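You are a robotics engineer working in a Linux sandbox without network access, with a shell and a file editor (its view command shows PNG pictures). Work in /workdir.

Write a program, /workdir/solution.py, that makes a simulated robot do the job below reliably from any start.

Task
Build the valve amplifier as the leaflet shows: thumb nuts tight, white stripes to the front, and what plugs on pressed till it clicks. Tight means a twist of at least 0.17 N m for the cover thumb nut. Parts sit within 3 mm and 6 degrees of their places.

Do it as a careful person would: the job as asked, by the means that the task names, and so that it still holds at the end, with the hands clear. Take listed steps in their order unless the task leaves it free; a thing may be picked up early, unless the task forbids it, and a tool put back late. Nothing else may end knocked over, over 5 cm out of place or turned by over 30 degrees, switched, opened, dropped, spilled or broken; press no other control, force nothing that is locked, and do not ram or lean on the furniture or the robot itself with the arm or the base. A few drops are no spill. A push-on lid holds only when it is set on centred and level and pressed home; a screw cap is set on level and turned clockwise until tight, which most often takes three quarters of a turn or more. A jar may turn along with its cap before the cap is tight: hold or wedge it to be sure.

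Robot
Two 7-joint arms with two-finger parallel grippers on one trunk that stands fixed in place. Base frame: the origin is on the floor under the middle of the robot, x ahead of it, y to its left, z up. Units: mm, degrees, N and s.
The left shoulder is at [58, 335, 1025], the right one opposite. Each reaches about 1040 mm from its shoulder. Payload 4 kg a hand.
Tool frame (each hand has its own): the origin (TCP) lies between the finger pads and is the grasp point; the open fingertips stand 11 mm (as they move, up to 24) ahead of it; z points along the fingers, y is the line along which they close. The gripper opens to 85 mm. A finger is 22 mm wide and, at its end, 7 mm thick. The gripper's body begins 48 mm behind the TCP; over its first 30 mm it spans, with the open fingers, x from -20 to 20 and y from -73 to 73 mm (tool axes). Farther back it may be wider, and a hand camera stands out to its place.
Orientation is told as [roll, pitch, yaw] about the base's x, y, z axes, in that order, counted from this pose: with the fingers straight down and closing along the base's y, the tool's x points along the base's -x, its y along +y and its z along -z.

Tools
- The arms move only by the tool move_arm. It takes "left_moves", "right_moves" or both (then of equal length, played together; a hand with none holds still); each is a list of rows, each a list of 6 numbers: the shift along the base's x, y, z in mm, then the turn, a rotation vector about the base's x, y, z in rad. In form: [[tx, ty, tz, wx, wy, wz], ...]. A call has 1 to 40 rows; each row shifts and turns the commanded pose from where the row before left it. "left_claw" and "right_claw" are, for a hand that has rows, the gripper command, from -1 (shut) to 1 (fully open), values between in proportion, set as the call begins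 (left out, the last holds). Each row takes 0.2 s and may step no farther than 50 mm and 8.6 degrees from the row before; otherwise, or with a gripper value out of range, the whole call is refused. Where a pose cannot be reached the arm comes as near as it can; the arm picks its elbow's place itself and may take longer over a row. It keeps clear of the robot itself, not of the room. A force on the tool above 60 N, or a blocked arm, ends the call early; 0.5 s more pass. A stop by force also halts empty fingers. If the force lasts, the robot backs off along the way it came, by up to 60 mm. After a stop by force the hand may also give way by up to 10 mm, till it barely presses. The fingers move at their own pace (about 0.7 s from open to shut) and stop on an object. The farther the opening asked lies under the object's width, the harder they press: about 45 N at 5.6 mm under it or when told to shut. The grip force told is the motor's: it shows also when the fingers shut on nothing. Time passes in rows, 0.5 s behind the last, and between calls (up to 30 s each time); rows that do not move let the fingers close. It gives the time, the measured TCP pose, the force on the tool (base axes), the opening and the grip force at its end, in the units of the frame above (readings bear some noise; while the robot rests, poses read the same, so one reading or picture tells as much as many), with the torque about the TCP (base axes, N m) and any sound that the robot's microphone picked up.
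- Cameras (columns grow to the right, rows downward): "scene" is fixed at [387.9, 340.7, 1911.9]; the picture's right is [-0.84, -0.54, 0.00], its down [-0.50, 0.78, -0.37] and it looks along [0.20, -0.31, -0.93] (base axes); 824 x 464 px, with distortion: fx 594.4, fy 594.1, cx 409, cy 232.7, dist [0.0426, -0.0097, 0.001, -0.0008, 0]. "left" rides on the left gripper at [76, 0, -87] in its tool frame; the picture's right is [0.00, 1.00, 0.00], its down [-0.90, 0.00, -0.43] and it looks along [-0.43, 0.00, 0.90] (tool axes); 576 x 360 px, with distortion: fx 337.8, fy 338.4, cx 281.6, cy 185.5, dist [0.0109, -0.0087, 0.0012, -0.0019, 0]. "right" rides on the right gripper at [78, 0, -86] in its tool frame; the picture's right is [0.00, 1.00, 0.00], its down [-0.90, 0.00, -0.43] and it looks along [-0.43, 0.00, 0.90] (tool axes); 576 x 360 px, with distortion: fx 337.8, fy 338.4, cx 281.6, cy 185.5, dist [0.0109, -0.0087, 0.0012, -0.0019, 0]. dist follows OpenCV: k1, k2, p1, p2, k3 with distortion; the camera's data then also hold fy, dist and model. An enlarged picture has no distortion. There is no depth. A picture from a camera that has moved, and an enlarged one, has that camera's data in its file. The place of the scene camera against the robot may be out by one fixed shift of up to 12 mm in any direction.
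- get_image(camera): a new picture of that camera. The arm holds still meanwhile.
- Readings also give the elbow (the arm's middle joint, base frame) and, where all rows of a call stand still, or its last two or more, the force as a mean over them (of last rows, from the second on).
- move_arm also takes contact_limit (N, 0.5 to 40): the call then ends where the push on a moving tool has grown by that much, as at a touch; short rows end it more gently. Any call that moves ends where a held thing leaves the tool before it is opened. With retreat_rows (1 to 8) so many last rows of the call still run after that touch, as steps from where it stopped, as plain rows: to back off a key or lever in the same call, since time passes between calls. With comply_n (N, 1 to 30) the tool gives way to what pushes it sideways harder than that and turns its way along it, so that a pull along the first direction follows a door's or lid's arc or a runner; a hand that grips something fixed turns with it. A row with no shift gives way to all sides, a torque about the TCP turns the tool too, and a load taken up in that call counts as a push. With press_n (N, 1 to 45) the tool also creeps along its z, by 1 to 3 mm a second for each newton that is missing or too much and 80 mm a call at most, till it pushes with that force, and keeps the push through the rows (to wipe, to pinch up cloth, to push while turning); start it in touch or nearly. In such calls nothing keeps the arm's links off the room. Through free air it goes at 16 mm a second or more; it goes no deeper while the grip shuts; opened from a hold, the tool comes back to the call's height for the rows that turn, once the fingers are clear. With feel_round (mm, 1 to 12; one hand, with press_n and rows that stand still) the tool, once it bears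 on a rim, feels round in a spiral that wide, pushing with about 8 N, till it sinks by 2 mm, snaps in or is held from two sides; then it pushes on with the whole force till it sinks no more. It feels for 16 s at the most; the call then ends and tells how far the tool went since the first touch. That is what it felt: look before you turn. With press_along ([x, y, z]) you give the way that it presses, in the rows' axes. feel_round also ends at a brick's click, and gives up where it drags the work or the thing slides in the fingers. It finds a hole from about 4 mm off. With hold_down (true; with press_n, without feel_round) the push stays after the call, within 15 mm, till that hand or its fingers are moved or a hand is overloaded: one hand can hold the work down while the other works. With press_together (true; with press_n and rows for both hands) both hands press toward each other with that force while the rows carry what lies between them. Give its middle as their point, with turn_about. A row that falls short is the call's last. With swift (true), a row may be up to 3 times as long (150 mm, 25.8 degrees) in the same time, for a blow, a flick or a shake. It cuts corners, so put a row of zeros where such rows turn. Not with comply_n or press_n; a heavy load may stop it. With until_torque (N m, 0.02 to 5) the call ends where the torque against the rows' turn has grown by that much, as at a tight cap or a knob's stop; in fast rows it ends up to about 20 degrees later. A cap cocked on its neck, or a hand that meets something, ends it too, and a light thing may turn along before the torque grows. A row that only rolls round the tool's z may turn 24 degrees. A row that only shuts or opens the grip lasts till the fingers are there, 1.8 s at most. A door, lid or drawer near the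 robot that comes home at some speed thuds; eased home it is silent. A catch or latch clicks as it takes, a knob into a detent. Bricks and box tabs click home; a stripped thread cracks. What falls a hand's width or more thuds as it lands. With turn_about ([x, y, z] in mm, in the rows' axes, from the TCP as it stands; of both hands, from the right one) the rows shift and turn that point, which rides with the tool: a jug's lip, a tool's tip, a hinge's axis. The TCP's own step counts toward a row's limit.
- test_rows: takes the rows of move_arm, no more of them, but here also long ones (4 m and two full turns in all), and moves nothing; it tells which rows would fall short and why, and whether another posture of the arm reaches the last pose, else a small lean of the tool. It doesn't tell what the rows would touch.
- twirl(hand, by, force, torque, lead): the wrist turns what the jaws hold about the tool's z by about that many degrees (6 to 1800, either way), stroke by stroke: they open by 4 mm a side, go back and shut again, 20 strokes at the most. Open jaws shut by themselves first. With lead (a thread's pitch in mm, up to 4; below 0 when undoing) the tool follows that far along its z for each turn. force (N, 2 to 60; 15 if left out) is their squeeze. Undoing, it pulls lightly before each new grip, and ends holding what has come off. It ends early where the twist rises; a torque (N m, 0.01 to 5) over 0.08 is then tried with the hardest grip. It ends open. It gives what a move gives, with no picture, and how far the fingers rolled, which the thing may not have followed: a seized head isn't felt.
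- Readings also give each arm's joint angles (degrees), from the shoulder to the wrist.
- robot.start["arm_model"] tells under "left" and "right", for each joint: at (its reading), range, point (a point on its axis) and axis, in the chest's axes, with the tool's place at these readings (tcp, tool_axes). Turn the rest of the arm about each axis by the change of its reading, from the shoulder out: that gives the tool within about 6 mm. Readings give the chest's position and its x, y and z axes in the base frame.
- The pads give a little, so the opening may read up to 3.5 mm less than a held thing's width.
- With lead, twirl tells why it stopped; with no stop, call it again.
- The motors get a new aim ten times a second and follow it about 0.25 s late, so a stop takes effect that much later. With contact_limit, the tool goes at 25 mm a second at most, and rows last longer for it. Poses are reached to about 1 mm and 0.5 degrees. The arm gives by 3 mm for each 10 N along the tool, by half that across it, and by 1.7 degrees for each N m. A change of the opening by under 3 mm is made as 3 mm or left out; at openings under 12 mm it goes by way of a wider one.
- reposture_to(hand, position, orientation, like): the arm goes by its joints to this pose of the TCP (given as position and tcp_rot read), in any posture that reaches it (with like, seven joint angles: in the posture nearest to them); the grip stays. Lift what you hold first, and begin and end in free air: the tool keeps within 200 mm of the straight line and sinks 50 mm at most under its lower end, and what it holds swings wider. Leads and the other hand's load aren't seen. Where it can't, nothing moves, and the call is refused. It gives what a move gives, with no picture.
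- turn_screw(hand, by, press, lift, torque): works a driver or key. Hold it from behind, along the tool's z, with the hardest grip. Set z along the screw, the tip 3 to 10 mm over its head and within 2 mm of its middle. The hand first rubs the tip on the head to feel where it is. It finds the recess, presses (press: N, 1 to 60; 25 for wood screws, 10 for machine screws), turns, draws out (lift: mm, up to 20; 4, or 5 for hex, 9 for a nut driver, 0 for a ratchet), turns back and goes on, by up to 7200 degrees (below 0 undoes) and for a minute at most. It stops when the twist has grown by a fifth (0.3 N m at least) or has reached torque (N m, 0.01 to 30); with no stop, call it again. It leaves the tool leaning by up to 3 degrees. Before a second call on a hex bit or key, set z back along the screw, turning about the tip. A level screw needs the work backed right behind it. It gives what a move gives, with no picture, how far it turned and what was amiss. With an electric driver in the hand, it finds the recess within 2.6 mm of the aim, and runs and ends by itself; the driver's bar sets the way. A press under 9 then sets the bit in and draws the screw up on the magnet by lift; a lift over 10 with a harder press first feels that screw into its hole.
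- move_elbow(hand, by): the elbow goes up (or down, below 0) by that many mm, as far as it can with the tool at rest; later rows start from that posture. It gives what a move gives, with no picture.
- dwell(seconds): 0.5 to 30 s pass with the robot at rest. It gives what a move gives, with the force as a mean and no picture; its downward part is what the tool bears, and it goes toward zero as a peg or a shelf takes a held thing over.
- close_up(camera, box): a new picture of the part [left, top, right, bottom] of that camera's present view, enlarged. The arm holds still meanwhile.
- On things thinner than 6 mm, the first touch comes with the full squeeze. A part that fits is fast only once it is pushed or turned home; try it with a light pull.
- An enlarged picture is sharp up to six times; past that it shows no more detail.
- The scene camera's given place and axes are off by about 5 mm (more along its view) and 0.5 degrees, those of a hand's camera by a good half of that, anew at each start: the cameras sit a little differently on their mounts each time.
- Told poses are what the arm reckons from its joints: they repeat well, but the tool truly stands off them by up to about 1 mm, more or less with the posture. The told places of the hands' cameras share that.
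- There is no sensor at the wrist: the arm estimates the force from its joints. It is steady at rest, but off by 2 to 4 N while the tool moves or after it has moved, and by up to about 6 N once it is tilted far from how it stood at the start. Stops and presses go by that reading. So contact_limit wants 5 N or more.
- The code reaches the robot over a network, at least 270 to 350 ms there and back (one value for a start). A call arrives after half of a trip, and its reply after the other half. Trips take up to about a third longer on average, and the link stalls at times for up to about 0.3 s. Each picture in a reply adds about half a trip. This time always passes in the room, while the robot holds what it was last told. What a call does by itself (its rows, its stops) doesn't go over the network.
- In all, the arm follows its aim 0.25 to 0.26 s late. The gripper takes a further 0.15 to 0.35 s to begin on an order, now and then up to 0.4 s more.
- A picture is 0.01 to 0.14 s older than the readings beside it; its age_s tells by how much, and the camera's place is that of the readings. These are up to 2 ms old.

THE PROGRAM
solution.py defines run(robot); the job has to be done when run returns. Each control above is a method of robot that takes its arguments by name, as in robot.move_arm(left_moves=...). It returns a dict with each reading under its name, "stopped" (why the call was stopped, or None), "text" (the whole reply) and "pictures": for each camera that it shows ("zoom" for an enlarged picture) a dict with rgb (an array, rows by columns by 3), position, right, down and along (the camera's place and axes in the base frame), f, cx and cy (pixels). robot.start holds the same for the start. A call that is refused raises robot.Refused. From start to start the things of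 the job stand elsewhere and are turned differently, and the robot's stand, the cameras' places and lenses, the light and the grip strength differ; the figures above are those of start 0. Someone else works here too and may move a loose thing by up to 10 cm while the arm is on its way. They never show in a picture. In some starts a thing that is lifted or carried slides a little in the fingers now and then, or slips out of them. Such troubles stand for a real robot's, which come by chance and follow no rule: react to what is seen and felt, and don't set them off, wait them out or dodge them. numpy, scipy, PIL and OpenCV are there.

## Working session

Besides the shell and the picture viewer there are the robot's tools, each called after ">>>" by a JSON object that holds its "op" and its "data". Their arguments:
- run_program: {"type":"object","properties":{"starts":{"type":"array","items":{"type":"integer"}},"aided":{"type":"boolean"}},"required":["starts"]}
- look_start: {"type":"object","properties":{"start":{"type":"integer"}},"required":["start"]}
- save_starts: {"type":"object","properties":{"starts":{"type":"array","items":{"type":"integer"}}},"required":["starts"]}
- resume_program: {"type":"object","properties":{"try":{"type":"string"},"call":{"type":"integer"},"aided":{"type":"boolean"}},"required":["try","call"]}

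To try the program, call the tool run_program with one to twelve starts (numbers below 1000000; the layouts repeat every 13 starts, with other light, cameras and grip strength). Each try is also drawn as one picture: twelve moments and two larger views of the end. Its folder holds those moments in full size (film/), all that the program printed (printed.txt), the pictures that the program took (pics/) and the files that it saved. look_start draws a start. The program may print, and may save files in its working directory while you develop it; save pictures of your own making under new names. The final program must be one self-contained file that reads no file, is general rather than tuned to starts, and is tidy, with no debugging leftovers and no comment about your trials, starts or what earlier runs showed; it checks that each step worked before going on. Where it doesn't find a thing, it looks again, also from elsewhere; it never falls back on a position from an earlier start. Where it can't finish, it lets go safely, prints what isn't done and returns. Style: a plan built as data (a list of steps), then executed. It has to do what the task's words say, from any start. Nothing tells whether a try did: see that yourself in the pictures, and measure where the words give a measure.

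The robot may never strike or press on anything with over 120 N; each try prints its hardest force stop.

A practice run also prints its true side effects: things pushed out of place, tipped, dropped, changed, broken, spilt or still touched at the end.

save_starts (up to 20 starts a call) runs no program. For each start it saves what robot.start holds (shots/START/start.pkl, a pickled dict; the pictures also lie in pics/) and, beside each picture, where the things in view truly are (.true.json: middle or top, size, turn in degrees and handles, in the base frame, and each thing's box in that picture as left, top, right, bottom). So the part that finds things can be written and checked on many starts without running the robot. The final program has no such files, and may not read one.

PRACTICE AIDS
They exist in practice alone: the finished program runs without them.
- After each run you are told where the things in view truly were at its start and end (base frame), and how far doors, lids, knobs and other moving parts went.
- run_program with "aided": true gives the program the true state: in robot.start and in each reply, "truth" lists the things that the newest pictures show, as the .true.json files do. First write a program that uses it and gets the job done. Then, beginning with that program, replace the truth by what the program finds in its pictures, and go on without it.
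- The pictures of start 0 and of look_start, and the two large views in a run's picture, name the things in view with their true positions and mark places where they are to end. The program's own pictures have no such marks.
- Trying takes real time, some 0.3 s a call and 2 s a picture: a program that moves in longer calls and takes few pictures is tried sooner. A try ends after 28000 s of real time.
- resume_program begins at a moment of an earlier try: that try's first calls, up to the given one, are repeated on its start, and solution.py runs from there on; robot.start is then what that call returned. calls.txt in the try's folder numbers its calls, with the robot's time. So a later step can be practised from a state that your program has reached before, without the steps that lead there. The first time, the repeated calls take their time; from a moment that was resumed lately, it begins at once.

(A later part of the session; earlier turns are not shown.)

```bash
cd /workdir; cat src/57_plan.py
```

```text
# ---------------------------------------------------------------------------
# Planning: with which hand and grasp, and by way of which resting places
# ---------------------------------------------------------------------------

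AZIMUTHS = np.array([turn(Z, yaw) for yaw in range(0, 360, 15)])
TILTS = (0, 10, 20, 30, 38, 45, 52, 60, 75, 90, 105, 120, 135, 150, 165, 180)
MARGINS = {1.5: 12.0, 3: 5.0, 5: 1.5, 9: 0.0}  # free room around the hand, and what it costs to have no more
MOVE_COST = 10.0
HALF_OPEN = 40


@dataclass(eq=False)
class Holds:
    """Ways to hold a thing: the tool's pose in its frame, its width between the fingers, and a cost."""
    poses: np.ndarray
    widths: np.ndarray
    costs: np.ndarray


def fingers_at(height, depth, tilt, width):
    """The tool's pose with the middle of its fingertips at this height, and this far past a thing's axis."""
    return tool_pose((depth * np.sign(tilt), 0, height), 0, tilt) @ shift(0, 0, -fingertip(width))


@functools.lru_cache(maxsize=None)
def holds_of(kind, scant=False):
    """The holds across a part's axis that have a good line of contact and keep the rest of the hand off it.

    Scant holds, which may also be by the pins or by the two ends, only do to lift a lying part out of a tight spot."""
    shape, found = kind.shape.plain, []
    axis = np.outer(np.arange(shape.low[2], shape.high[2], 0.5) + 0.25, Z)
    radii = 5000 - shape.trace(5000 * Y, unit(axis - 5000 * Y))[0]
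    length, lowest = shape.high[2], 2.5 + (0 if kind.plug else shape.low[2])
    heights = np.arange(shape.low[2] - 6, length + 8, 3.0) if scant else np.arange(lowest, length, 6.0 if length > 30 else 2.0)
    for tilt in sorted({sign * tilt for tilt in (range(45, 136, 15) if scant else TILTS) for sign in (1, -1)} - {-180}):
        sine, cosine = np.abs([np.sin(np.radians(tilt)), np.cos(np.radians(tilt))])
        deepest = min(12 * sine, kind.radius - 1.7 - 11 * cosine)  # a lying thing has the ground behind it
        depths = deepest - 2.2 * np.arange(5 if scant else 3) if sine > 0.45 else [6 * sine]
        for depth, height in itertools.product(depths, heights):
            spots = apply(inverse(fingers_at(height, depth, tilt, 0) @ shift(0, 0, fingertip(0))), axis)
            inset = np.minimum(11 - np.abs(spots[:, 0]), 19 - np.abs(spots[:, 2] + 19))
            covered = radii * (inset > 0.5)
            width, touching = round(2 * covered.max()), covered > covered.max() - 0.7
            contact, T = 0.5 * touching.sum(), fingers_at(height, depth, tilt, width)
            bare_pins = kind.plug and width < 1.6 * kind.radius
            firm = contact >= 5 if scant else contact >= min(0.28 * length, 12) and not bare_pins
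            if width > 5 and firm and inset[touching].max() > 2.2:
                if shape.gap(apply(T, gripper_points(width + 3))).min() > -0.2:
                    shallow = max(5 - inset[touching].max(), 0)
                    found.append((T, width, 5 * (1 - min(contact / min(length, 22), 1)) + shallow + 4 * (width < 10)))
    if scant and (width := round(length - shape.low[2])) < 76:
        found += [(pose(np.c_[Y, Z, X], shape.middle) @ shift(0, 0, depth - fingertip(width)), width, 9 - depth / 2)
                  for depth in (4, 7, 10)]
    return Holds(*map(np.array, zip(*found)))


def opening_for(width, margin):
    return int(min(width + 2 * min(margin + 1, 8), 85))


@functools.lru_cache(maxsize=None)
def closing_points(width, opening):
    """Points on the hand as it closes from an opening to a width."""
    closed = gripper_points(width)
    return np.vstack([gripper_points(opening), closed[closed[:, 2] > fingertip(width) - 4]])


def margins(tools, widths, terrain):
    """The free room around the hand at each of these poses; 0 where there is too little."""
    free = np.zeros(len(tools))
    for width in np.unique(widths):
        left = np.flatnonzero(widths == width)
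        for margin in MARGINS:
            points = closing_points(int(width), opening_for(width, margin))
            for some in (points[::9], points):
                left = left[~terrain.depth(carried(tools[left], some), margin).any(1)]
            free[left] = margin
    return free


@dataclass(eq=False)
class Place:
    """Where a thing is or may go: its pose, and what takes it there (the chassis, a ring, or just the ground)."""
    pose: np.ndarray
    holder: Body = None
    entry: float = 0.0
    gate: float = 5.0
    home: float = 0.0
    clicks: bool = False

    def __post_init__(self):
        self.holder_was = self.holder and self.holder.pose

    def now(self, T):
        """A pose that was planned here, taken along to where the holder has since been seen."""
        return self.holder.pose @ inverse(self.holder_was) @ T if self.holder else T


class Access:
    """What it costs to hold a thing at a place, by hand, hold and azimuth."""

    def __init__(self, hands, kind, holds, place, terrain, steepest=61):
        self.place, self.frame = place, place.pose
        if 45 < lean(place.pose) < 135 and kind.shape is not COVER:  # a round thing on its side: begin with level jaws
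            self.frame = place.pose @ turn(Z, heading(place.pose[2, :2]))
        self.tools = shift(place.home * Z) @ self.frame @ AZIMUTHS @ holds.poses[:, None]
        tilt = np.degrees(np.arccos(np.clip(-self.tools[..., 2, 2], -1, 1)))
        slope = np.degrees(np.arcsin(np.minimum(np.abs(self.tools[..., 2, 1]), 1)))
        across = np.abs(self.tools[..., :3, 1] @ place.pose[:3, :2]).max(-1)
        hold, azimuth = np.nonzero((tilt < steepest) & (slope < 25) & ((across > 0.999) | (kind.shape is not COVER)))
        self.margins = np.zeros(tilt.shape)
        self.margins[hold, azimuth] = margins(self.tools[hold, azimuth], holds.widths[hold], terrain)
        free = self.margins > 0
        camera = np.degrees(np.arccos(np.clip(self.tools[..., 2, :3] @ unit(hands[0].mount[:3, 3]), -1, 1)))
        cost = np.interp(self.margins, list(MARGINS), list(MARGINS.values())) + holds.costs[:, None] / 2
        cost += (tilt / 25) ** 2 + (slope / 12) ** 2 + (np.maximum(camera - 62, 0) / 12) ** 2
        self.costs = np.full((len(hands), *tilt.shape), np.inf)
        for costs, hand in zip(self.costs, hands) if free.any() else ():
            ease = hand.arm.postures(shift(50 * Z) @ self.tools[free])[1].max((0, 2))
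            costs[free] = np.where(ease > 8, cost[free] + np.maximum(28 - ease, 0) / 4 + hand.dread(self.tools[free]), np.inf)
        self.least = self.costs.min(2)

    def step_cost(self, other):
        return (self.least + other.least).min() + MOVE_COST


@dataclass(eq=False)
class Move:
    """One pick and place."""
    cost: float
    thing: Thing
    hand: Hand
    grasp: np.ndarray  # the tool's pose in the thing's frame
    width: int
    margin: float  # free room at the pick
    place: Place
    goal: np.ndarray  # the thing's pose there


NO_MOVE = Move(np.inf, *[None] * 7)


class Planner:
    def __init__(self, scene, hands):
        self.scene, self.hands = scene, hands
        self.nudges = []  # from where and which way things have been drawn

    def roomy_spots(self, thing, terrain):
        """The points of the mat, or of the table beside it, that have the most room and are handy for a thing."""
        scene, spots = self.scene, []
        room = np.minimum(CELL * ndimage.distance_transform_edt((terrain.things == 0) & scene.vacant), 75)
        way = np.linalg.norm((MAP_PLACES - [580, thing.middle[1]]) * [0.12, 0.04], axis=2)
        merit = (room > thing.shape.radius + 6) * (np.abs(scene.off_mat) > thing.shape.radius)
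        merit = merit * (100 + room - way - 15 * (scene.off_mat > 0))
        while merit.max() > 0 and len(spots) < 6:
            spots.append(np.r_[MAP_PLACES.reshape(-1, 2)[merit.argmax()], scene.ground.flat[merit.argmax()]])
            merit[np.linalg.norm(MAP_PLACES - spots[-1][:2], axis=2) < 110] = 0
        return spots

    def resting_places(self, thing, terrain):
        """The places where a thing can stand (a plug only in an empty ring), and those where it can lie."""
        scene, kind = self.scene, thing.kind
        holders = [other for other in scene.things if other.shape is (RING if kind.plug else FUSE_STAND)]
        others = [other for other in scene.things if other is not thing and other.kind.seats and other.upright]
        upright = [Place(holder.pose @ kind.standing(), holder, -kind.shape.low[2]) for holder in holders
                   if kind.shape.low[2] < 0 and all(distance(holder.pose, other.pose) > 30 for other in others)]
        spots = self.roomy_spots(thing, terrain)
        upright += [Place(shift(spot)) for spot in spots if kind.shape.low[2] == 0]
        return upright, [Place(shift(spot) @ kind.lying(yaw)) for spot in spots[:4] for yaw in range(0, 360, 90)]

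    def best_move(self, thing, holds, source, target, period):
        """The cheapest move between two accesses, with the arm's whole way tried out. It may cost no end."""
        turns = 15 * np.subtract.outer(*[np.arange(len(AZIMUTHS))] * 2)
        costs = source.costs[..., None] + target.costs[:, :, None] + np.where(turns % period, np.inf, 0)
        for hand, cost in zip(self.hands, costs):
            to_pick = np.einsum("haij,ij->ha", source.tools[..., :3, :3], hand.aim[:3, :3])[..., None]
            to_place = np.einsum("haij,hbij->hab", source.tools[..., :3, :3], target.tools[..., :3, :3])
            cost += sum(np.arccos(np.clip((trace_ - 1) / 2, -1, 1)) for trace_ in (to_pick, to_place)) / 2 + hand.parked
        best = NO_MOVE
        for _ in range(10):
            number, hold, pick, put = np.unravel_index(costs.argmin(), costs.shape)
            cost, hand = costs[number, hold, pick, put], self.hands[number]
            if cost >= best.cost:
                break
            near = [np.arange(i - 1, i + 2) % len(AZIMUTHS) for i in (pick, put)]
            costs[number][np.ix_(np.arange(len(holds.poses)), *near)] += 4
            costs[number, hold, pick, put] = np.inf
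            tools = source.tools[hold, pick], target.tools[hold, put]
            cost += hand.strain(*tools)
            if cost < best.cost:
                grasp = inverse(thing.pose) @ tools[0]
                goal = shift(-target.place.home * Z) @ tools[1] @ inverse(grasp)
                best = Move(cost, thing, hand, grasp, int(holds.widths[hold]), source.margins[hold, pick], target.place, goal)
        return best

    def clearing_move(self, thing):
        """A move that takes a neighbour out of the way of a thing that can hardly be gripped."""
        def difficulty(absent, moved=()):
            terrain = self.scene.terrain(thing, *absent, extra=moved)
            return Access(self.hands, thing.kind, holds_of(thing.kind), Place(thing.pose), terrain).least.min()

        near = sorted((other for other in self.scene.things if other.kind.seats and not other.mounted and other is not thing),
                      key=lambda other: np.linalg.norm(other.middle - thing.middle))[:5]
        enough = min(difficulty(near) + 6, difficulty([]) - 3)
        for other in reversed(list(near)):
            if difficulty([one for one in near if one is not other]) < enough:
                near.remove(other)
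        if difficulty(near) >= enough:
            return NO_MOVE
        moves = (self.next_move(other, None, lambda T: difficulty(near, [Body(other.shape, T)]) < enough + 2) for other in near)
        return min(moves, key=lambda move: move.cost, default=NO_MOVE)

    def rescue(self, thing):
        """A move that takes a lying thing out of a tight spot by a scant hold, and lays it down in the open."""
        if not thing.lying or thing.kind.shape is COVER:
            return NO_MOVE
        holds = holds_of(thing.kind, scant=True)
        best = Access(self.hands, thing.kind, holds, Place(thing.pose), self.scene.terrain(thing)).least.min(0).argsort()[:12]
        return self.next_move(thing, None, lambda T: lean(T) > 45, Holds(holds.poses[best], holds.widths[best], holds.costs[best]))

    def next_move(self, thing, seat, allowed=lambda T: True, holds=None):
        """The first move of the cheapest way by which a thing gets to a seat, or (with no seat) just aside."""
        kind, holds, terrain = thing.kind, holds or holds_of(thing.kind), self.scene.terrain(thing)

        def access(place, steepest=61):
            return Access(self.hands, kind, holds, place, terrain, steepest)

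        def onward(start, ways):
            return min((start.step_cost(rest) + cost for rest, cost in ways.items()), default=np.inf)

        source, best = access(Place(thing.pose)), NO_MOVE
        if source.least.min() == np.inf:
            return best
        ends = {access(seat, 41 if kind.striped else 61): 0} if seat else {}
        if seat and (thing.upright or not kind.striped):
            best = self.best_move(thing, holds, source, *ends, kind.period if thing.read else 15)
        if best.cost < 22 + 15 * thing.detours:
            return best
        upright, lying = ([place for place in places if allowed(place.pose)] for places in self.resting_places(thing, terrain))
        ways = {rest: onward(rest, ends) if seat else 0 for rest in map(access, upright)}
        if min(onward(source, ways) - 20, best.cost) > 28 + 15 * thing.detours:
            after = ways if kind.striped else ways | ends
            ways = ways | {rest: onward(rest, after) if seat else 25 for rest in map(access, lying)}
        if thing.upright:
            ways = {rest: cost for rest, cost in ways.items() if distance(rest.place.pose, thing.pose) > 30}
        for rest in sorted(ways, key=lambda rest: source.step_cost(rest) + ways[rest])[:3]:
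            if source.step_cost(rest) + ways[rest] < best.cost + MOVE_COST:
                move = self.best_move(thing, holds, source, rest, 15)
                best = min(best, replace(move, cost=move.cost + ways[rest]), key=lambda move: move.cost)
        return best

    def free_way(self, thing, terrain):
        """The level shift that takes a thing, past its neighbours, to where it is best gripped."""
        scene, options = self.scene, [(np.inf, None)]
        core = thing.middle + 0.85 * (apply(thing.pose, thing.kind.shape.hull(4)) - thing.middle)
        touching, floor = np.sum(terrain.depth(core, 0) > 3), scene.floor(thing.middle)
        for yaw in range(0, 360, 45):
            along, cost = direction(heading(thing.pose[:3, 2]) + yaw, 90), np.inf
            stuck = sum(np.linalg.norm(spot - thing.middle) < 12 and tried @ along > 0.8 for spot, tried in self.nudges)
            for reach in [*range(8, 64, 8), *range(64, 200, 12)]:
                way, ahead = reach * along, thing.middle + (reach + 8) * along
                supported = scene.floor(ahead) > floor - 15 and scene.vacant[cells(ahead)]
                if not supported or np.sum(terrain.depth(core + way, 0) > 3) > touching + 3:
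                    break
                access = Access(self.hands, thing.kind, holds_of(thing.kind), Place(shift(way) @ thing.pose), terrain)
                short, cost = cost, access.least.min()
                options.append((min(cost, 120 - reach / 3) + min(short, 40) + reach / 6 + 40 * stuck + 15 * (yaw % 90 > 0), way))
        return min(options, key=lambda option: option[0])[1]

    def nudge(self, thing):
        """How shut fingers on top of a thing can draw it free: the hand, its pose there, and its stroke; or None."""
        terrain = self.scene.terrain(thing)
        if (way := self.free_way(thing, terrain)) is None:
            return None
        self.nudges.append((thing.middle, unit(way)))
        rolls = thing.lying and abs(unit(way) @ thing.pose[:3, 2]) < 0.8
        way = 22 * unit(way) if rolls else 1.3 * way  # it lags behind the fingers, and soon rolls from under them
        skin, options = apply(thing.pose, thing.kind.shape.hull(4)), []
        top = np.r_[thing.middle[:2], skin[np.linalg.norm((skin - thing.middle)[:, :2], axis=1) < 9, 2].max()]
        for tilt, aside in itertools.product(range(-45, 46, 15), (0, -3, 3, -6, 6)):
            T = tool_pose((0, 0, 0), heading(way), tilt)
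            tools = shift(top) @ AZIMUTHS @ T @ shift(10 * np.sign(T[2, 0].round(2)), aside, -fingertip(0))
            for share in np.linspace(0, 1, 9):
                tools = tools[~terrain.depth(carried(tools, gripper_points(0)) + share * way, 2).any(1)]
            for hand in self.hands if len(tools) else ():
                ease = np.min([hand.arm.postures(shift(end) @ tools)[1].max((0, 2)) for end in (50 * Z, way)], 0)
                tight = terrain.depth(carried(tools, gripper_points(0)), 5).any(1)
                costs = abs(tilt) / 5 + abs(aside) / 2 + 3 * tight + hand.parked
                options += [(cost + angle_between(hand.aim, tool) / 60, hand, tool)
                            for cost, tool in zip(costs[ease > 10], tools[ease > 10])]
        return (*min(options, key=lambda option: option[0])[1:], way) if options else None

    def way_down(self, hand, thing, grasp, width):
        """The resting place on which the hand can best set down what it holds, and the thing's pose there."""
        terrain = self.scene.terrain(thing)
        holds = Holds(grasp[None], np.array([width]), np.zeros(1))
        options = [(access.costs[0, 0, k] + 10 * (lean(place.pose) > 45) + angle_between(hand.aim, tool) / 30, place, tool)
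                   for places in self.resting_places(thing, terrain) for place in places
                   for access in [Access([hand], thing.kind, holds, place, terrain)] for k, tool in enumerate(access.tools[0])]
        cost, place, tool = min(options, key=lambda option: option[0], default=(np.inf, None, None))
        return (place, tool @ inverse(grasp)) if cost < np.inf else None

    def strokes(self, nut, seat):
        """How to turn a nut in long strokes: the hand, its pose on the nut at no yaw, the first yaw, and the sweep."""
        terrain, options = self.scene.terrain(nut), []
        for hand, tilt in itertools.product(self.hands, (0, -8, -15, -22, -30, -38)):
            sine = np.sin(np.radians(-tilt))
            hold = fingers_at(2 + 11 * sine, 13 * sine, tilt, 24)
            middle = heading(hand.arm.shoulder - seat[:3, 3])
            tools = np.array([shift(seat[:3, 3]) @ turn(Z, middle + yaw) @ hold for yaw in range(-150, 151, 10)])
            free = ~terrain.depth(carried(tools, closing_points(24, HALF_OPEN)), 3).any(1)
            postures, ease = hand.arm.postures([raised(tools[15], 40)])
            ease = ease.ravel() - np.abs(postures.reshape(-1, 7)[:, 6]) / 10
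            ends = []
            for way in (range(15, -1, -1), range(15, 31)):
                joints, reached = postures.reshape(-1, 7)[ease.argmax()], 15
                for index in way:
                    joints, least = hand.arm.follow(joints, [tools[index]])
                    if least < 16 or not free[index]:
                        break
                    reached = index
                ends.append(10 * (reached - 15))
            options.append((ends[1] - ends[0] + tilt, hand, hold, middle + ends[1], ends[1] - ends[0]))
        best = max(options, key=lambda option: option[0])
        if best[4] < 30:
            raise Trouble("a thumb nut is out of reach")
        return best[1:]
```

```bash
cd /workdir; cat src/54_look.py src/30_parts.py src/90_dev.py
```

```text
# ---------------------------------------------------------------------------
# Looking closely at things that are known
# ---------------------------------------------------------------------------

def around(point, radius):
    return point + radius * np.vstack([np.eye(3), -np.eye(3)])


def in_sight(view, points, bodies):
    """Which of these points the view holds, with none of the bodies in front of them."""
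    nearest = trace([*bodies, *view.hands], view.eye, unit(points - view.eye))[0]
    return view.shows(view.project(points)) & (nearest > np.linalg.norm(points - view.eye, axis=1) - 1.5)


def sighting(view, body, others):
    """The share of a body's near side that shows, and how much more its colours are its own than the backdrop's."""
    points, normals, materials, areas = body.shape.skin(max(2.5, body.shape.radius / 9))
    points, normals = apply(body.pose, points), normals @ body.pose[:3, :3].T
    rays = unit(points - view.eye)
    weight = areas * np.maximum(-np.sum(rays * normals, 1), 0)
    shown = weight * in_sight(view, points, [body, *others])
    odds, index = likelihoods(view.sample(view.project(points))), np.arange(len(points))
    gains = np.clip(odds[materials, index] - odds[np.maximum(trace(others, view.eye, rays)[1], 0), index], -DOUBT[materials], 5)
    return shown.sum() / weight.sum(), shown @ gains / max(shown.sum(), 1e-6)


def shows_well(view, body, others, share):
    steep = unit(view.eye - body.middle)[2] > STEEP_ENOUGH
    return steep and view.holds(body) and sighting(view, body, others)[0] > share


def stripe_scores(view, poses, line, half_width, bodies):
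    """For each pose: how much lighter the picture is along this line than to both sides of it."""
    shown = in_sight(view, carried(poses, line).astype(float).reshape(-1, 3), bodies).reshape(len(poses), -1)
    lanes = [view.sample(view.project(carried(poses, line + x * X))).min(-1)
             for x in (-half_width - 1.1, -half_width / 2, half_width / 2, half_width + 1.1)]
    contrast = np.minimum(lanes[1], lanes[2]) - np.maximum(lanes[0], lanes[3])
    return np.sum(contrast * shown, 1) / np.maximum(shown.sum(1), 5)


def side_stripe(view, shape, T, others):
    """A plug's pose, turned till its stripe lies where the view shows it, or None; and whether it faces the view."""
    low, high = map(np.array, shape.marks[0][:2])
    line, yaws = np.linspace(low, high, 12)[1:-1] * [0, 1, 1], np.arange(0, 360, 1.5)
    poses = np.array([T @ turn(Z, yaw) for yaw in yaws])
    to_eye = unit(view.eye - carried(poses, line)[:, 0])
    across, facing, _ = np.einsum("ki,kij->jk", to_eye, poses[:, :3, :3] * [1, -1, 1])
    scores = stripe_scores(view, poses, line, high[0], [Body(shape, T), *others]) * (facing > 0.08)
    best = scores.argmax()
    log('stripe', round(scores.max()), round(facing[best], 2), round(across[best], 2), np.sort(scores[np.abs(wrap(yaws - yaws[best])) > 20])[-1].round())  #DEV
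    if scores[best] < 30:
        return None, False
    offsets = wrap(yaws - yaws[best])
    weights = np.maximum(scores - scores[best] / 2, 0) * (np.abs(offsets) < 12)
    T = poses[best] @ turn(Z, weights @ offsets / weights.sum())
    T = fit_edges([view], Body(shape, T), belief(0.3, (0.3, 0.3, 2), T[:3, :3]), others, (0.8, 0.5), 1.0).pose
    return T, facing[best] > max(0.13, 0.7 * abs(across[best]))


def top_stripe(view, T, others):
    """A knob's pose, turned as the stripe on its top runs, wherever that lies; None if the view shows none."""
    low, high = map(np.array, KNOB.marks[1][:2])
    line, bodies = np.linspace(low, high, 12)[1:-1] * [0, 1, 1], [Body(KNOB, T), *others]
    if unit(view.eye - T[:3, 3]) @ T[:3, 2] < 0.4:
        return None
    poses = np.array([T @ turn(Z, yaw) @ shift(x * X) for yaw in range(0, 360, 4) for x in np.arange(-2.4, 2.5, 0.8)])
    scores = stripe_scores(view, poses, line, high[0], bodies)
    log('top stripe', round(scores.max()))  #DEV
    lane, across = poses[scores.argmax()], np.linspace(-2.6, 2.6, 41)
    for _ in range(2):
        points = apply(lane, line[:, None] + across[:, None] * X)
        light = view.sample(view.project(points)).min(-1)
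        light -= np.linspace(light[:, :3].mean(1), light[:, -3:].mean(1), len(across)).T
        rows = in_sight(view, points[:, 10:31:10].reshape(-1, 3), bodies).reshape(len(line), -1).all(1)
        rows &= light.max(1) > max(25, 0.6 * np.median(light.max(1)))
        if rows.sum() < 6 or scores.max() < 25:
            return None
        weights = np.clip(light[rows] / light[rows].max(1, keepdims=True) - 0.35, 0, 0.3)
        slope, offset = np.polyfit(line[rows, 1], weights @ across / weights.sum(1), 1)
        lane = lane @ shift(offset * X) @ turn(Z, -np.degrees(np.arctan(slope)))
    return pose(lane[:3, :3], T[:3, 3])


def find_stripe(view, shape, T, others):
    """The pose, turned about its axis to its stripe; None if the view does not show that squarely."""
    if shape is KNOB:
        return top_stripe(view, T, others)
    T, squarely = side_stripe(view, shape, T, others)
    return T if squarely else None


def read_stripe(view, thing, others):
    """Turns a thing to its stripe if the view shows that. A knob shows by it which of its ends is the top."""
    for T in [thing.pose] + [thing.overturned] * (not thing.kind.plug):
        T = find_stripe(view, thing.kind.shape, T, others)
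        if T is not None:
            thing.pose, thing.stripe_seen = T, True
            return True
    return False


def review(scene, views, target=None):
    """Refits the loose things that these views show well, and seeks those that are lacking. Gives those seen."""
    confirmed, doubted = [], {}
    for thing in [thing for thing in scene.things if not thing.mounted]:
        others, sought = scene.bodies(thing), thing is target
        showing = [view for view in views if shows_well(view, thing, others, 0.35 if sought else 0.7)]
        if showing:
            fit = scene.fit(thing, showing, 7.5 if sought else 3)
            in_place, likeness = (max(sighting(view, Body(thing.shape, T), others)[1] for view in showing) for T in (thing.pose, fit.pose))
            log('review', sought, thing.kind.name, round(lean(fit.pose)), thing.middle, apply(fit.pose, thing.shape.middle) - thing.middle, round(fit.support, 2), fit.count, round(likeness, 1), round(in_place, 1))  #DEV
            close = distance(fit.pose, thing.pose) < 3
            needed = 0.45 if sought and close and likeness > 1 else 0.62 if likeness > 0.5 else 0.8 if close else np.inf
            if fit.support > needed and fit.count > 8 + 10 * (not close):
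                thing.pose = fit.pose
                confirmed.append(thing)
            elif thing.kind.seats and (sought or in_place < -0.5 and fit.support < 0.55):
                doubted[thing] = in_place
    scene.things = [thing for thing in scene.things if thing not in doubted]
    found = []
    if any(scene.lacking(kind) for kind in KINDS.values() if kind.seats):
        known = len(scene.things)
        scene.search([Evidence(view) for view in views])
        found = scene.things[known:]
        log('searched', [(t.kind.name, t.middle.round(), round(lean(t.pose))) for t in found])  #DEV
    for thing, likeness in doubted.items():
        again = next((new for new in found if new.kind is thing.kind and new in scene.things and thing.lies_like(new)), None)
        if again:
            thing.pose = shift(again.middle - thing.middle) @ thing.pose
            scene.things[scene.things.index(again)] = thing
            confirmed.append(thing)
        elif likeness > 1 and thing is not target and scene.lacking(thing.kind) > 0 and not scene.clashes(thing):
            scene.things.append(thing)
    return confirmed + found


def squared(kind, grasp):
    """The grasp once the fingers have closed, which centres the thing and lays its sides flat on the pads."""
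    T = inverse(grasp)
    jaws = T[1, :3]
    nearest = np.eye(3)[np.abs(jaws).argmax()] * np.sign(jaws[np.abs(jaws).argmax()])
    flat = nearest if kind.shape is COVER or nearest[2] else jaws * [1, 1, 0]
    pivot = apply(T, kind.shape.middle)
    T = twist(np.r_[0, -pivot[1], 0, swing(T[:3, :3] @ unit(flat), Y)], pivot) @ T
    return inverse(T)


def fit_held(views, thing, others):
    """The fit of a thing between the fingers. It may have slid down the pads, or turned between them.

    The first view is the holding hand's own, which can follow it only a little way. A second one is from the side."""
    tool = views[0].hands[0].pose
    jaws, pads = tool[:3, 1], apply(tool, 12 * Z)
    up = unit(Z - jaws * jaws[2])
    axes = np.c_[np.cross(jaws, up), jaws, up]

    def settle(T, seen_in, shifts, pitch):
        return fit_edges(seen_in, Body(thing.shape, T), belief(shifts, (0.7, pitch, 1.5), axes), others, (1.5, 1, 0.6), 1.5)

    def motions(slides, angles):
        return [shift(-slide * up) @ turn(jaws, angle, pads) for slide in slides for angle in angles]

    def colours(fit):
        return sum(np.prod(sighting(view, Body(thing.shape, fit.pose), others)) for view in views)

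    still = settle(thing.pose, views[:1], 0.7, 1.2)
    if len(views) > 1:
        near = settle(slide_to_edges(views[1:], thing, motions(range(-2, 3), [0]), others), views, (0.7, 0.7, 2), 1.2)
        starts = [M @ thing.pose for M in motions(np.arange(0, min(thing.shape.high[2] / 2, 36), 12), (0, -18, 18))]
        fine = [across @ M for M in motions(np.arange(-6, 6.1, 1.5), range(-9, 10, 3)) for across in lattice((2, 0, 0), 2, axes)]
        poses = [slide_to_edges(views, Body(thing.shape, T), fine, others) for T in starts]
    else:
        near, poses = still, [slide_to_edges(views, thing, motions(range(13), range(-15, 16, 3)), others)]
    slid = max((settle(T, views, (1, 0.7, 1.5), 2) for T in poses), key=lambda fit: fit.count * fit.support)
    log('held', len(views), *[x for f in (near, slid) for x in (round(f.support, 2), f.count, round(colours(f), 2), motion(thing.pose, f.pose, thing.middle).reshape(2, 3) @ axes * [[1], [57.3]])])  #DEV
    DEV['held'] = [(f, colours(f)) for f in (still, near, slid)]  #DEV
    better = slid.count > 1.1 * near.count + 3 and slid.support > near.support + 0.06 and colours(slid) > colours(near) + 0.03
    return slid if better else near if distance(near.pose, thing.pose) > 2.8 and near.support > 0.55 else still


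def follow_chassis(view, scene, extra=()):
    """Refits the chassis close to where it is thought to be. Tells whether the view leaves no doubt that it is there."""
    built, others = scene.built()
    built.pose = raised(built.pose, scene.ground.max() + PLATE_HEIGHT - built.pose[2, 3])
    fit = fit_edges([view], built, belief((3, 3, 0.8), (0.01, 0.01, 0.7)), [*others, *extra], (4, 2, 1, 0.6), 3.0)
    log('chassis', round(fit.support, 2), fit.count, motion(scene.chassis.pose, fit.pose, scene.chassis.middle) * [1, 1, 1, 57, 57, 57])  #DEV
    if fit.support > 0.45 and fit.count > 30:
        scene.move_chassis(fit.pose)
    return fit.support > 0.35


# ---------------------------------------------------------------------------
# The kit. Each part has its origin in the face that it sits on, z up and its stripe toward -y.
# The chassis has its origin in the middle of its plate, and its front toward -y.
# ---------------------------------------------------------------------------

TABLE_HEIGHT = 750.0  # about; the chassis tells it more closely
PLATE_HEIGHT = 50.0
MAT_THICKNESS = 11.0
SOCKET_HEIGHT = 12.0
RING_HEIGHT = 15.0
STUD_TOP = 61.0

FILTER_SOCKETS = [(-52, 62), (52, 62)]
RECTIFIER_SOCKETS = [(0, -12)]
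POWER_SOCKETS = [(-122, -12), (-61, -12), (61, -12), (122, -12)]
DRIVER_SOCKETS = [(-122, -74), (122, -74)]
SOCKETS = FILTER_SOCKETS + RECTIFIER_SOCKETS + POWER_SOCKETS + DRIVER_SOCKETS
STUDS = [(-118, 62), (118, 62)]
FUSE_HOLDER = (0, 62)
SHAFTS = [(-58, -72), (0, -72), (58, -72)]

CHASSIS = Shape(
    lathes=[(c, (16.5, 0, "china side", 16.5, 12, "china", 10.3, 12, "groove", 0, 12)) for c in SOCKETS]
    + [(FUSE_HOLDER, (8.6, 0, "black", 8.6, 22.5, "iron", 4.7, 22.5, "hole", 0, 22.5))]
    + [(c, (3, 43.5, "steel", 3, 60, "steel", 2, STUD_TOP, "steel", 0, STUD_TOP)) for c in STUDS]
    + [(c, (5.7, 0, "steel", 5.7, 2, "steel", 2.9, 2, "steel", 2.9, 15.5, "steel", 2, 16.5, "steel", 0, 16.5))
       for c in SHAFTS],
    boxes=[((-149.7, -104.7, -PLATE_HEIGHT), (149.7, 104.7, 0), "wall", "plate"),
           ((149.7, -106, -PLATE_HEIGHT), (162, 106, 0.3), "cheek", "cheek"),
           ((-162, -106, -PLATE_HEIGHT), (-149.7, 106, 0.3), "cheek", "cheek")]
    + [((x - 22.5, y - 22.5, 0), (x + 22.5, y + 22.5, 43.5), "iron", "iron") for x, y in STUDS],
    marks=[((x - 1, y - 15.7, 12), (x + 1, y - 11.7, 12.05), "mark") for x, y in SOCKETS])


def octal_base(paint):
    return 0, -12, paint, 4, -12, paint, 4, -9.5, "pins", 9.5, -9.5, "pins", 9.5, 0, paint, 15.3, 0, paint, 15.3, 20


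def valve(paint, radius, height):
    dome = [value for angle in np.radians([0, 20, 40, 60, 78])
            for value in (radius * np.cos(angle), height - 13 + 13 * np.sin(angle), "mirror")]
    profile = (*octal_base(paint), "glass", min(radius, 14), 20, "glass", radius, 30, "glass", *dome, 0, height)
    return Shape([((0, 0), profile)], marks=[((-2, -15.4, 1), (2, -15.3, 19.5), "stripe")])


RECTIFIER, POWER_VALVE, DRIVER = valve("black", 18.1, 91.3), valve("brown", 14.4, 77.3), valve("red", 13.4, 57.3)
CAPACITOR = Shape([((0, 0), (*octal_base("black"), "blue", 14.9, 20.2, "blue", 14.9, 57,
                             "blue", 13.3, 59, "blue", 11.5, 59, "lid", 0, 59))],
                  marks=[((-2, -15.4, 1), (2, -15.3, 55), "stripe")])
COVER = Shape([((0, 0), (4.5, 49.05, "hole", 0, 49.05))], [((-28.1, -28.1, 0), (28.1, 28.1, 49), "green", "green top")])
NUT = Shape([((0, 0), (0, 0, "hole", 3, 0, "brass", 7, 0, "brass side", 7, 5, "brass", 12.4, 5, "brass side",
                       12.4, 14, "brass", 3, 14, "hole", 0, 14))])
FUSE = Shape([((0, 0), (0, -20, "steel", 3.2, -20, "steel", 3.2, 0, "orange", 9, 0, "orange", 9, 13,
                        "orange", 8, 14, "orange", 0, 14))])
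KNOB = Shape([((0, 0), (0, 0, "hole", 4, 0, "black", 13, 0, "black", 13, 17.8, "gloss", 12, 18.8, "gloss", 0, 18.8))],
             marks=[((-1.1, -13.1, 1.2), (1.1, -13, 17.8), "stripe"), ((-1.1, -12, 18.8), (1.1, -1.5, 18.85), "stripe")])
RING = Shape([((0, 0), (18, 0, "wood", 18, RING_HEIGHT, "wood top", 11, RING_HEIGHT, "bore", 11, 0, "mat", 0, 0))])
FUSE_STAND = Shape([((0, 0), (11.8, 0, "wood", 11.8, 21, "wood top", 4.5, 21, "hole", 0, 21))])


@dataclass(eq=False)
class Kind:
    """A kind of thing: its shape, how it comes to rest, and how it goes onto the chassis."""
    name: str
    shape: Shape
    count: int
    radius: float = 0.0  # of the drum on which it lies on its side
    seats: tuple = ()  # its poses on the chassis
    entry: float = 0.0  # how high over its seat it stands if it misses
    gate: float = 0.0  # once it is lower than this, it has gone in
    home: float = 0.0  # how high over its seat it then comes to rest, till it is made fast
    period: int = 15  # the least turn after which it looks the same, as far as the planner cares
    plug: bool = False  # stands upright only in a ring
    clicks: bool = True

    @property
    def striped(self):
        return bool(self.shape.marks)

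    @property
    def least_gain(self):
        return 1.5 * self.shape.radius ** 2

    def standing(self, yaw=0.0):
        return turn(Z, yaw) @ shift(0, 0, RING_HEIGHT if self.plug else FUSE_STAND.high[2] * (self.shape is FUSE))

    def lying(self, yaw):
        return shift(0, 0, self.radius) @ turn(Z, yaw) @ turn(Y, 90) @ shift(-self.shape.middle[2] * Z)

    def rests(self):
        """Its poses on level ground, with its middle over the origin."""
        if self.shape is COVER:
            return [self.standing(yaw) for yaw in range(0, 90, 15)]
        on_its_head = [shift(self.shape.high[2] * Z) @ turn(Y, 180)] * (self.shape in (FUSE, NUT))
        return [self.standing(), *on_its_head, *(self.lying(yaw) for yaw in range(0, 360, 15) if self.radius)]


def seats(places, height):
    return tuple(shift(x, y, height) for x, y in places)


def plug_kind(name, shape, radius, sockets):
    return Kind(name, shape, len(sockets), radius, seats(sockets, SOCKET_HEIGHT), 12, 6.5, 2.5, period=360, plug=True)


KINDS = {kind.name: kind for kind in (
    Kind("cover", COVER, 2, 28.1, seats(STUDS, 0), entry=44, gate=3, period=90, clicks=False),
    Kind("thumb nut", NUT, 2, 12.2, seats(STUDS, 49), entry=12, gate=9, home=6, clicks=False),
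    Kind("fuse carrier", FUSE, 1, 9, seats([FUSE_HOLDER], 22.5), entry=20, gate=16, home=2.5),
    plug_kind("capacitor", CAPACITOR, 15.1, FILTER_SOCKETS),
    plug_kind("rectifier", RECTIFIER, 17.5, RECTIFIER_SOCKETS),
    plug_kind("power valve", POWER_VALVE, 15, POWER_SOCKETS),
    plug_kind("driver valve", DRIVER, 15, DRIVER_SOCKETS),
    Kind("knob", KNOB, 3, 13, seats(SHAFTS, 3), entry=13.5, gate=9, home=1.7, period=360),
    Kind("ring", RING, 9), Kind("fuse stand", FUSE_STAND, 1))}


def fingertip(width):
    """How far the fingertips stand ahead of the TCP at this opening."""
    return np.sqrt(57.15 ** 2 - (width / 2 - 5.7) ** 2) - 32.6


def pad_edges(width):
    """The light edges of the finger pads, as the hand's camera sees them, against the dark of the fingers."""
    half, tip = width / 2, fingertip(width)
    return Shape(boxes=[((10, -200, -200), (10.7, 200, 200), "rubber", "rubber")],
                 marks=[((10.7, y, tip - 38), (10.75, y + 5.1, tip - 4.1), "pad") for y in (half + 1.7, -half - 6.8)])


@functools.lru_cache(maxsize=None)
def gripper(width):
    """The hand and its wrist in the tool frame, at an opening in whole mm."""
    half, tip, shut = width / 2, fingertip(width), 1 - width / 85
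    knuckle = np.array([half + 7, tip - 45])
    corner = np.array([half + 25, tip - 51])
    links = [((12.7, -77.6), knuckle, 19.5, 5), (knuckle, corner, 13.5, 2),
             (corner, (62 - 4 * shut, 26 * shut - 90), 13.5, 4), ((62 - 4 * shut, 26 * shut - 90), (40, -85), 8, 2)]
    side = [((-11, half, tip - 38), (11, half + 7, tip)), ((-7.5, half + 7, tip - 45), (7.5, half + 13, tip - 6))]
    for start, end, depth, count in links:
        side += [((-depth, y - 6, z - 6), (depth, y + 6, z + 6)) for y, z in np.linspace(start, end, count + 1)]
    boxes = side + [((low[0], -high[1], low[2]), (high[0], -low[1], high[2])) for low, high in side]
    boxes += [((-15, -20, -62), (15, 20, -49)), ((-15, -33, -74), (15, 33, -62)), ((-20, -43, -100), (20, 43, -74)),
              ((-53, -17, -121), (-28, 17, -83)), ((67, -13, -116), (99, 13, -83)), ((38, -6, -126), (70, 6, -103)),
              ((30, -49, -170), (79, 49, -136))]
    barrel = (0, -370, "finger", 62, -370, "finger", 62, -255, "finger", 38, -255, "finger", 38, -98, "finger", 0, -98)
    return Shape([((0, 0), barrel)], [(low, high, "finger", "finger") for low, high in boxes])


@functools.lru_cache(maxsize=None)
def gripper_points(width):
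    """Points on the hand, closest together at its fingertips."""
    zones = ((5, -20, 50), (11, -125, -20), (24, -400, -125))
    hulls = [(gripper(width).hull(spacing), low, high) for spacing, low, high in zones]
    return np.vstack([points[(low < points[:, 2]) & (points[:, 2] <= high)] for points, low, high in hulls])


# DEV ONLY
import os, pickle, time, traceback
np.set_printoptions(precision=1, suppress=True, linewidth=400)
DEV = dict(job=None, calls=0, views=0, t=0.0, cpu=time.process_time(), file=None, only=None, t0=time.time(), limit=7000)
def log(*a):
    line = f"[{DEV['calls']} v{DEV['views']} {DEV['t']:.0f}s] " + ' '.join(str(x).replace('\n', '') for x in a)
    if DEV['job'] is None: return os.environ.get('V') and print(line)
    if DEV['file'] is None: DEV['file'] = open('log.txt', 'w')
    DEV['file'].write(line + '\n'); DEV['file'].flush()
def note(link, name, arguments, reply):
    DEV['calls'] += 1; DEV['t'] = reply.get('time', DEV['t'])
    if time.time() - DEV['t0'] > DEV['limit']: log('OUT OF TIME'); raise SystemExit
    if 'truth' in reply: DEV['truth'] = reply['truth']
    heard = [l for l in reply['text'].splitlines() if l.startswith('heard')]
    if reply.get('stopped') or heard or name == 'reposture_to' or 'press_n' in arguments:
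        n = 'left' if 'left_moves' in arguments or arguments.get('hand') == 'left' else 'right'
        extra = [l for l in reply['text'].splitlines() if not l.startswith(('left', 'right', 'time', 'chest', 'truth', 'heard', 'stop'))]
        log('  call', name, {k: v for k, v in arguments.items() if 'moves' not in k and k not in ('like', 'position', 'orientation')}, str(reply.get('stopped'))[:110], heard, reply.get(n + '_force'), reply.get(n + '_width'), str(extra)[:200])
def moved(h, poses, reply, options):
    extra = [l for l in reply['text'].splitlines() if not l.startswith(('left_', 'right_', 'time', 'chest', 'truth', 'heard', 'stop', 'left joints', 'right joints'))]
    log('    mv', h.name[0], len(poses) - 1, {k[-5:]: round(v, 2) if isinstance(v, float) else v for k, v in options.items()}, 'at', h.pose[:3, 3], 'err', h.pose[:3, 3] - poses[-1][:3, 3], round(angle_between(h.pose, poses[-1]), 1),
        'F', h.reading('force'), 'Mz', h.reading('wrist_torque')[2], 'w', h.width, 'q', h.joints.round().astype(int), str(extra)[:200] if extra else '')
def freeze(job):
    S = job.scene
    tup = lambda t: (t.kind.name, t.pose, t.mounted, t.read)
    return dict(widths=[h.width for h in job.hands], hands=[(h.told_mount, h.mount, h.balance, h.aim, h.parked) for h in job.hands], chassis=S and S.chassis.pose, things=S and [tup(t) for t in S.things],
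                load=job.load and (tup(job.load.thing), job.load.grasp, job.load.width))
def keep(hand, view):
    DEV['views'] += 1
    job = DEV['job']
    if job is None: return
    os.makedirs('v', exist_ok=True)
    pickle.dump(dict(call=DEV['calls'], hand=hand.name, jpg=cv2.imencode('.webp', np.clip(view.rgb, 0, 255).astype('u1'), [cv2.IMWRITE_WEBP_QUALITY, 96])[1], told=view.told, pose=view.pose, f=view.f, centre=view.centre,
                     tool=view.hands[0].pose, width=view.width, truth=DEV.get('truth'), **freeze(job)), open(f"v/{DEV['views']}.pkl", 'wb'))
def checkpoint(job, plan):
    log('== done; next:', plan[0].name if plan else None, 'cpu', round(time.process_time() - DEV['cpu']), 'real', round(time.time() - DEV['t0']))
    S = job.scene
    if not os.path.exists('scene.pkl'):
        pickle.dump(({k: v for k, v in S.__dict__.items() if isinstance(v, np.ndarray)}, S.mat.shape.boxes, S.mat.pose, S.table.shape.boxes, S.table.pose), open('scene.pkl', 'wb'))
    pickle.dump(dict(left=len(plan), **freeze(job)), open(f"cp{DEV['calls']}.pkl", 'wb'))
def thaw(folder, state):
    S = Scene.__new__(Scene); arrays, mb, mp, tb, tp = pickle.load(open(folder + '/scene.pkl', 'rb')); S.__dict__.update(arrays)
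    S.mat, S.table, S.chassis = Body(Shape(boxes=mb), mp), Body(Shape(boxes=tb), tp), Body(CHASSIS, state['chassis'])
    S.__dict__.setdefault('vacant', (S.off_mat < 190) & ~S.foreign & (S.leeway > 30))
    S.things = [Thing(KINDS[n].shape.plain, T, KINDS[n], m, read) for n, T, m, read in state['things']]
    return S
def begin(job, plan):
    DEV['job'] = job
    import builtins
    plain = builtins.print
    globals()['print'] = lambda *a: (log('PRINT', *a), plain(*a) if not str(a[0]).startswith('done') else None)
    cfg = eval(open('/workdir/cfg.txt').read()); cfg = cfg.get(int(os.getcwd().split('start')[-1]), cfg)
    if cfg.get('resume') and job.link.robot.start['time'] > 1:
        folder, call = cfg['resume']; state = pickle.load(open(f'{folder}/cp{call}.pkl', 'rb'))
        job.scene = thaw(folder, state); job.planner = Planner(job.scene, job.hands); DEV['calls'] += call
        for h, x in zip(job.hands, state['hands']): h.told_mount, h.mount, h.balance, h.aim, h.parked = x
        plan = plan[len(plan) - state['left']:]
    if cfg.get('only'): plan = [s for s in plan if s.name.startswith('find') or any(k in s.name for k in cfg['only'])]
    DEV['limit'] = cfg.get('limit', 7000)
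    for s in plan: s.tries = min(s.tries, cfg.get('tries', 99))
    if cfg.get('steps'): plan = plan[:cfg['steps']]
    return plan
```

```bash
cd /workdir; cat src/10_geom.py src/52_room.py; grep -n "def \|^class " src/53_find.py src/40_view.py src/20_shape.py src/50_arm.py
```

```text
import functools
import heapq
import itertools
import re
from dataclasses import dataclass, replace

import cv2
import numpy as np
from scipy import ndimage
from scipy.spatial.transform import Rotation

# ---------------------------------------------------------------------------
# Poses: 4 x 4 matrices, in mm and degrees
# ---------------------------------------------------------------------------

X, Y, Z = np.eye(3)


def unit(v):
    v = np.asarray(v, float)
    return v / np.maximum(np.linalg.norm(v, axis=-1, keepdims=True), 1e-12)


def pose(rotation=None, position=(0, 0, 0)):
    T = np.eye(4)
    if rotation is not None:
        T[:3, :3] = rotation
    T[:3, 3] = position
    return T


def shift(*offset):
    return pose(None, offset[0] if len(offset) == 1 else offset)


def raised(T, height):
    return shift(height * Z) @ T


def turn(axis, degrees, about=(0, 0, 0)):
    R = cv2.Rodrigues(unit(axis) * np.radians(degrees))[0]
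    return pose(R, about - R @ about)


def twist(step, about):
    """The motion of a shift step[:3] and a rotation vector step[3:] about a point."""
    R = cv2.Rodrigues(np.asarray(step[3:], float))[0]
    return pose(R, about - R @ about + step[:3])


def inverse(T):
    return np.linalg.inv(T)


def apply(T, points):
    return np.asarray(points, float) @ T[:3, :3].T + T[:3, 3]


def carried(poses, points):
    """These points of a frame, at each of its poses."""
    poses = np.asarray(poses, np.float32)
    return points.astype(np.float32) @ poses[:, :3, :3].swapaxes(1, 2) + poses[:, None, :3, 3]


def rotvec(R):
    return Rotation.from_matrix(R).as_rotvec()


def motion(A, B, about):
    """The shift of a point and the rotation vector that take pose A to pose B."""
    moved = B @ inverse(A)
    return np.r_[apply(moved, about) - about, rotvec(moved[:3, :3])]


def angle_between(A, B):
    return np.degrees(np.linalg.norm(rotvec(A[:3, :3] @ B[:3, :3].T)))


def distance(A, B):
    return np.linalg.norm(A[:3, 3] - B[:3, 3])


def wrap(degrees, period=360):
    return (degrees + period / 2) % period - period / 2


def heading(v):
    return np.degrees(np.arctan2(v[1], v[0]))


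def direction(bearing, slant):
    """The unit vector that leans from the upright by the slant, toward this bearing."""
    return (turn(Z, bearing) @ turn(Y, slant))[:3, 2]


def lean(T):
    """How far the z axis of a pose is off the upright."""
    return np.degrees(np.arccos(np.clip(T[2, 2], -1, 1)))


# ---------------------------------------------------------------------------
# Free room: a height map of what stands on the table, and paths over it
# ---------------------------------------------------------------------------

CELL = 2.0
MAP_CORNER = np.array([300.0, -760.0])
MAP_SIZE = np.array([400, 760])
MAP_PLACES = MAP_CORNER + CELL * np.stack(np.indices(MAP_SIZE), -1)


def cells(points):
    index = np.clip(np.rint((points[..., :2] - MAP_CORNER) / CELL), 0, MAP_SIZE - 1).astype(np.intp)
    return index[..., 0], index[..., 1]


def disc(radius):
    reach = int(radius / CELL)
    return (np.hypot(*(np.indices((2 * reach + 1,) * 2) - reach)) <= radius / CELL).astype(np.uint8)


class Terrain:
    def __init__(self, ground, bodies=(), clearance=8):
        self.ground, self.clearance, self.maps = ground, clearance, {}
        self.things = np.zeros(MAP_SIZE, np.float32)
        for body in bodies:
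            points = apply(body.pose, body.shape.skin(1.3)[0])
            np.maximum.at(self.things, cells(points), points[:, 2].astype(np.float32))

    def grown(self, margin):
        if margin not in self.maps:
            self.maps[margin] = np.maximum(cv2.dilate(self.things, disc(margin)) + 0.6 * margin, self.ground + 1)
        return self.maps[margin]

    def depth(self, points, margin):
        """How far each point reaches into the ground, or into the margin around things."""
        return np.maximum(self.grown(margin)[cells(points)] - points[..., 2], 0)

    def headroom(self, poses, load):
        """How far each pose has to rise to take the load well over everything."""
        return self.depth(carried(poses, load) - self.clearance * Z, 12).max(1)

    def arch(self, A, B, load, long_way=False):
        """Rows from A to B in an arch that takes the load over everything."""
        line = np.array([A, *blend(A, B, long_way, step=8, step_angle=2.5)])
        floor = line[:, 2, 3] + self.headroom(line, load)
        floor[1:-1] = np.maximum(floor[1:-1], ndimage.maximum_filter1d(floor * (floor > line[:, 2, 3]), 5)[1:-1])
        line[:, 2, 3] = upper_hull(floor)
        corners = [[A, line[0]], line, [line[-1], B]]
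        return [T for leg in corners if len(leg) > 2 or distance(*leg) > 1 or leg is line for T in thin_out(leg)]


def upper_hull(heights):
    """The lowest curve over these heights that has no dip."""
    index = np.arange(len(heights))
    corners = [0]
    while corners[-1] < index[-1]:
        last = corners[-1]
        corners.append(last + 1 + int(np.argmax((heights[last + 1:] - heights[last]) / (index[last + 1:] - last))))
    return np.interp(index, corners, heights[corners])


def thin_out(line):
    """As few rows as follow this dense line of poses."""
    dense = [line[0]] + [T for A, B in zip(line, line[1:]) for T in blend(A, B, step=8, step_angle=1.4)]
    rows, last = [], dense[0]
    for here, after in zip(dense[1:], dense[2:]):
        if distance(last, after) > 47 or angle_between(last, after) > 8.4:
            rows.append(last := here)
    return rows + [dense[-1]]
src/53_find.py:10:def tones(rgb):
src/53_find.py:16:def likelihoods(rgb, names=MATERIAL):
src/53_find.py:26:def colour_balance(views):
src/53_find.py:31:    def mat_pixels(balance):
src/53_find.py:44:class Evidence:
src/53_find.py:47:    def __init__(self, view):
src/53_find.py:55:    def begin(self, scene=None):
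src/53_find.py:69:    def locate(self, points):
src/53_find.py:77:    def explain(self, body):
src/53_find.py:83:    def gain(self, shape, poses, spacing):
src/53_find.py:101:def total_gain(evidence, shape, poses, spacing):
src/53_find.py:105:def climb(evidence, body, spacing, steps):
src/53_find.py:120:def seen_as(evidence, materials, height):
src/53_find.py:131:def opened(mask, radius):
src/53_find.py:135:def fit_chassis(views, T):
src/53_find.py:139:def fit_alone(view, chassis):
src/53_find.py:145:def find_chassis(evidence, table):
src/53_find.py:166:def camera_turns(groups, chassis):
src/53_find.py:184:def best_span(coordinates, scores):
src/53_find.py:193:def find_mat(evidence, table):
src/53_find.py:211:class Thing(Body):
src/53_find.py:219:    def upright(self):
src/53_find.py:223:    def lying(self):
src/53_find.py:227:    def read(self):
src/53_find.py:231:    def overturned(self):
src/53_find.py:235:    def lies_like(self, other):
src/53_find.py:239:class Scene:
src/53_find.py:242:    def __init__(self, evidence, chassis):
src/53_find.py:261:    def bodies(self, *but):
src/53_find.py:264:    def terrain(self, *but, extra=(), clearance=8):
src/53_find.py:268:    def move_chassis(self, T):
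src/53_find.py:274:    def built(self):
src/53_find.py:280:    def seated(self, seat):
src/53_find.py:284:    def floor(self, points):
src/53_find.py:289:    def settled(self, thing):
src/53_find.py:305:    def in_ring(self, thing):
src/53_find.py:308:    def ensemble(self, thing):
src/53_find.py:315:    def fit(self, thing, views, reach=4.5, extra=()):
src/53_find.py:321:    def seeds(self, evidence, within):
src/53_find.py:333:    def guesses(self, evidence, kind, spots):
src/53_find.py:351:    def clashes(self, thing):
src/53_find.py:360:    def lacking(self, kind):
src/53_find.py:363:    def ring_under(self, thing):
src/53_find.py:369:    def search(self, evidence, within=220):
src/53_find.py:376:        def offer(thing, stage, trust):
src/40_view.py:7:class View:
src/40_view.py:10:    def __init__(self, picture):
src/40_view.py:19:    def eye(self):
src/40_view.py:22:    def project(self, points):
src/40_view.py:26:    def rays(self, pixels):
src/40_view.py:30:    def grain(self, points):
src/40_view.py:34:    def shows(self, pixels, margin=2):
src/40_view.py:37:    def holds(self, body):
src/40_view.py:42:    def blurred(self, pixels):
src/40_view.py:47:    def sample(self, pixels, image=None):
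src/40_view.py:55:class Outline:
src/40_view.py:58:    def __init__(self, view, body, others, spacing):
src/40_view.py:84:    def at(self, T):
src/40_view.py:91:    def responses(self, T, reach):
src/40_view.py:106:    def measure(self, T, reach):
src/40_view.py:118:    def jacobian(self, T, about):
src/40_view.py:127:class Fit:
src/40_view.py:134:def belief(shifts, turns, axes=np.eye(3)):
src/40_view.py:140:def fit_edges(views, body, prior, others=(), reaches=(3, 2, 1, 0.6), spacing=2.0):
src/40_view.py:172:def slide_to_edges(views, body, motions, others=(), blur=1.0):
src/40_view.py:189:def lattice(reach, pitch, axes=np.eye(3)):
src/20_shape.py:50:class Shape:
src/20_shape.py:58:    def __init__(self, lathes=(), boxes=(), marks=()):
src/20_shape.py:78:    def plain(self):
src/20_shape.py:82:    def _drums(self):
src/20_shape.py:94:    def gap(self, points):
src/20_shape.py:106:    def skin(self, spacing):
src/20_shape.py:110:        def spread(length, least=1):
src/20_shape.py:136:    def hull(self, spacing):
src/20_shape.py:142:    def trace(self, eye, rays):
src/20_shape.py:172:    def edges(self, eye, spacing):
src/20_shape.py:176:        def along(length):
src/20_shape.py:208:def stacked(base, *parts):
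src/20_shape.py:219:class Body:
src/20_shape.py:225:    def middle(self):
src/20_shape.py:228:    def gap(self, points):
src/20_shape.py:232:def trace(bodies, eye, rays):
src/50_arm.py:10:def tool_pose(position, yaw=0.0, tilt=0.0):
src/50_arm.py:15:def swing(a, b):
src/50_arm.py:21:def blend(A, B, long_way=False, step=45.0, step_angle=8.2):
src/50_arm.py:32:def euler_zyz(R):
src/50_arm.py:39:class Kinematics:
src/50_arm.py:42:    def __init__(self, model, chest):
src/50_arm.py:55:    def forward(self, q):
src/50_arm.py:64:    def ease(self, q, elbow):
src/50_arm.py:69:    def follow(self, q, path):
src/50_arm.py:86:    def postures(self, goals):
```

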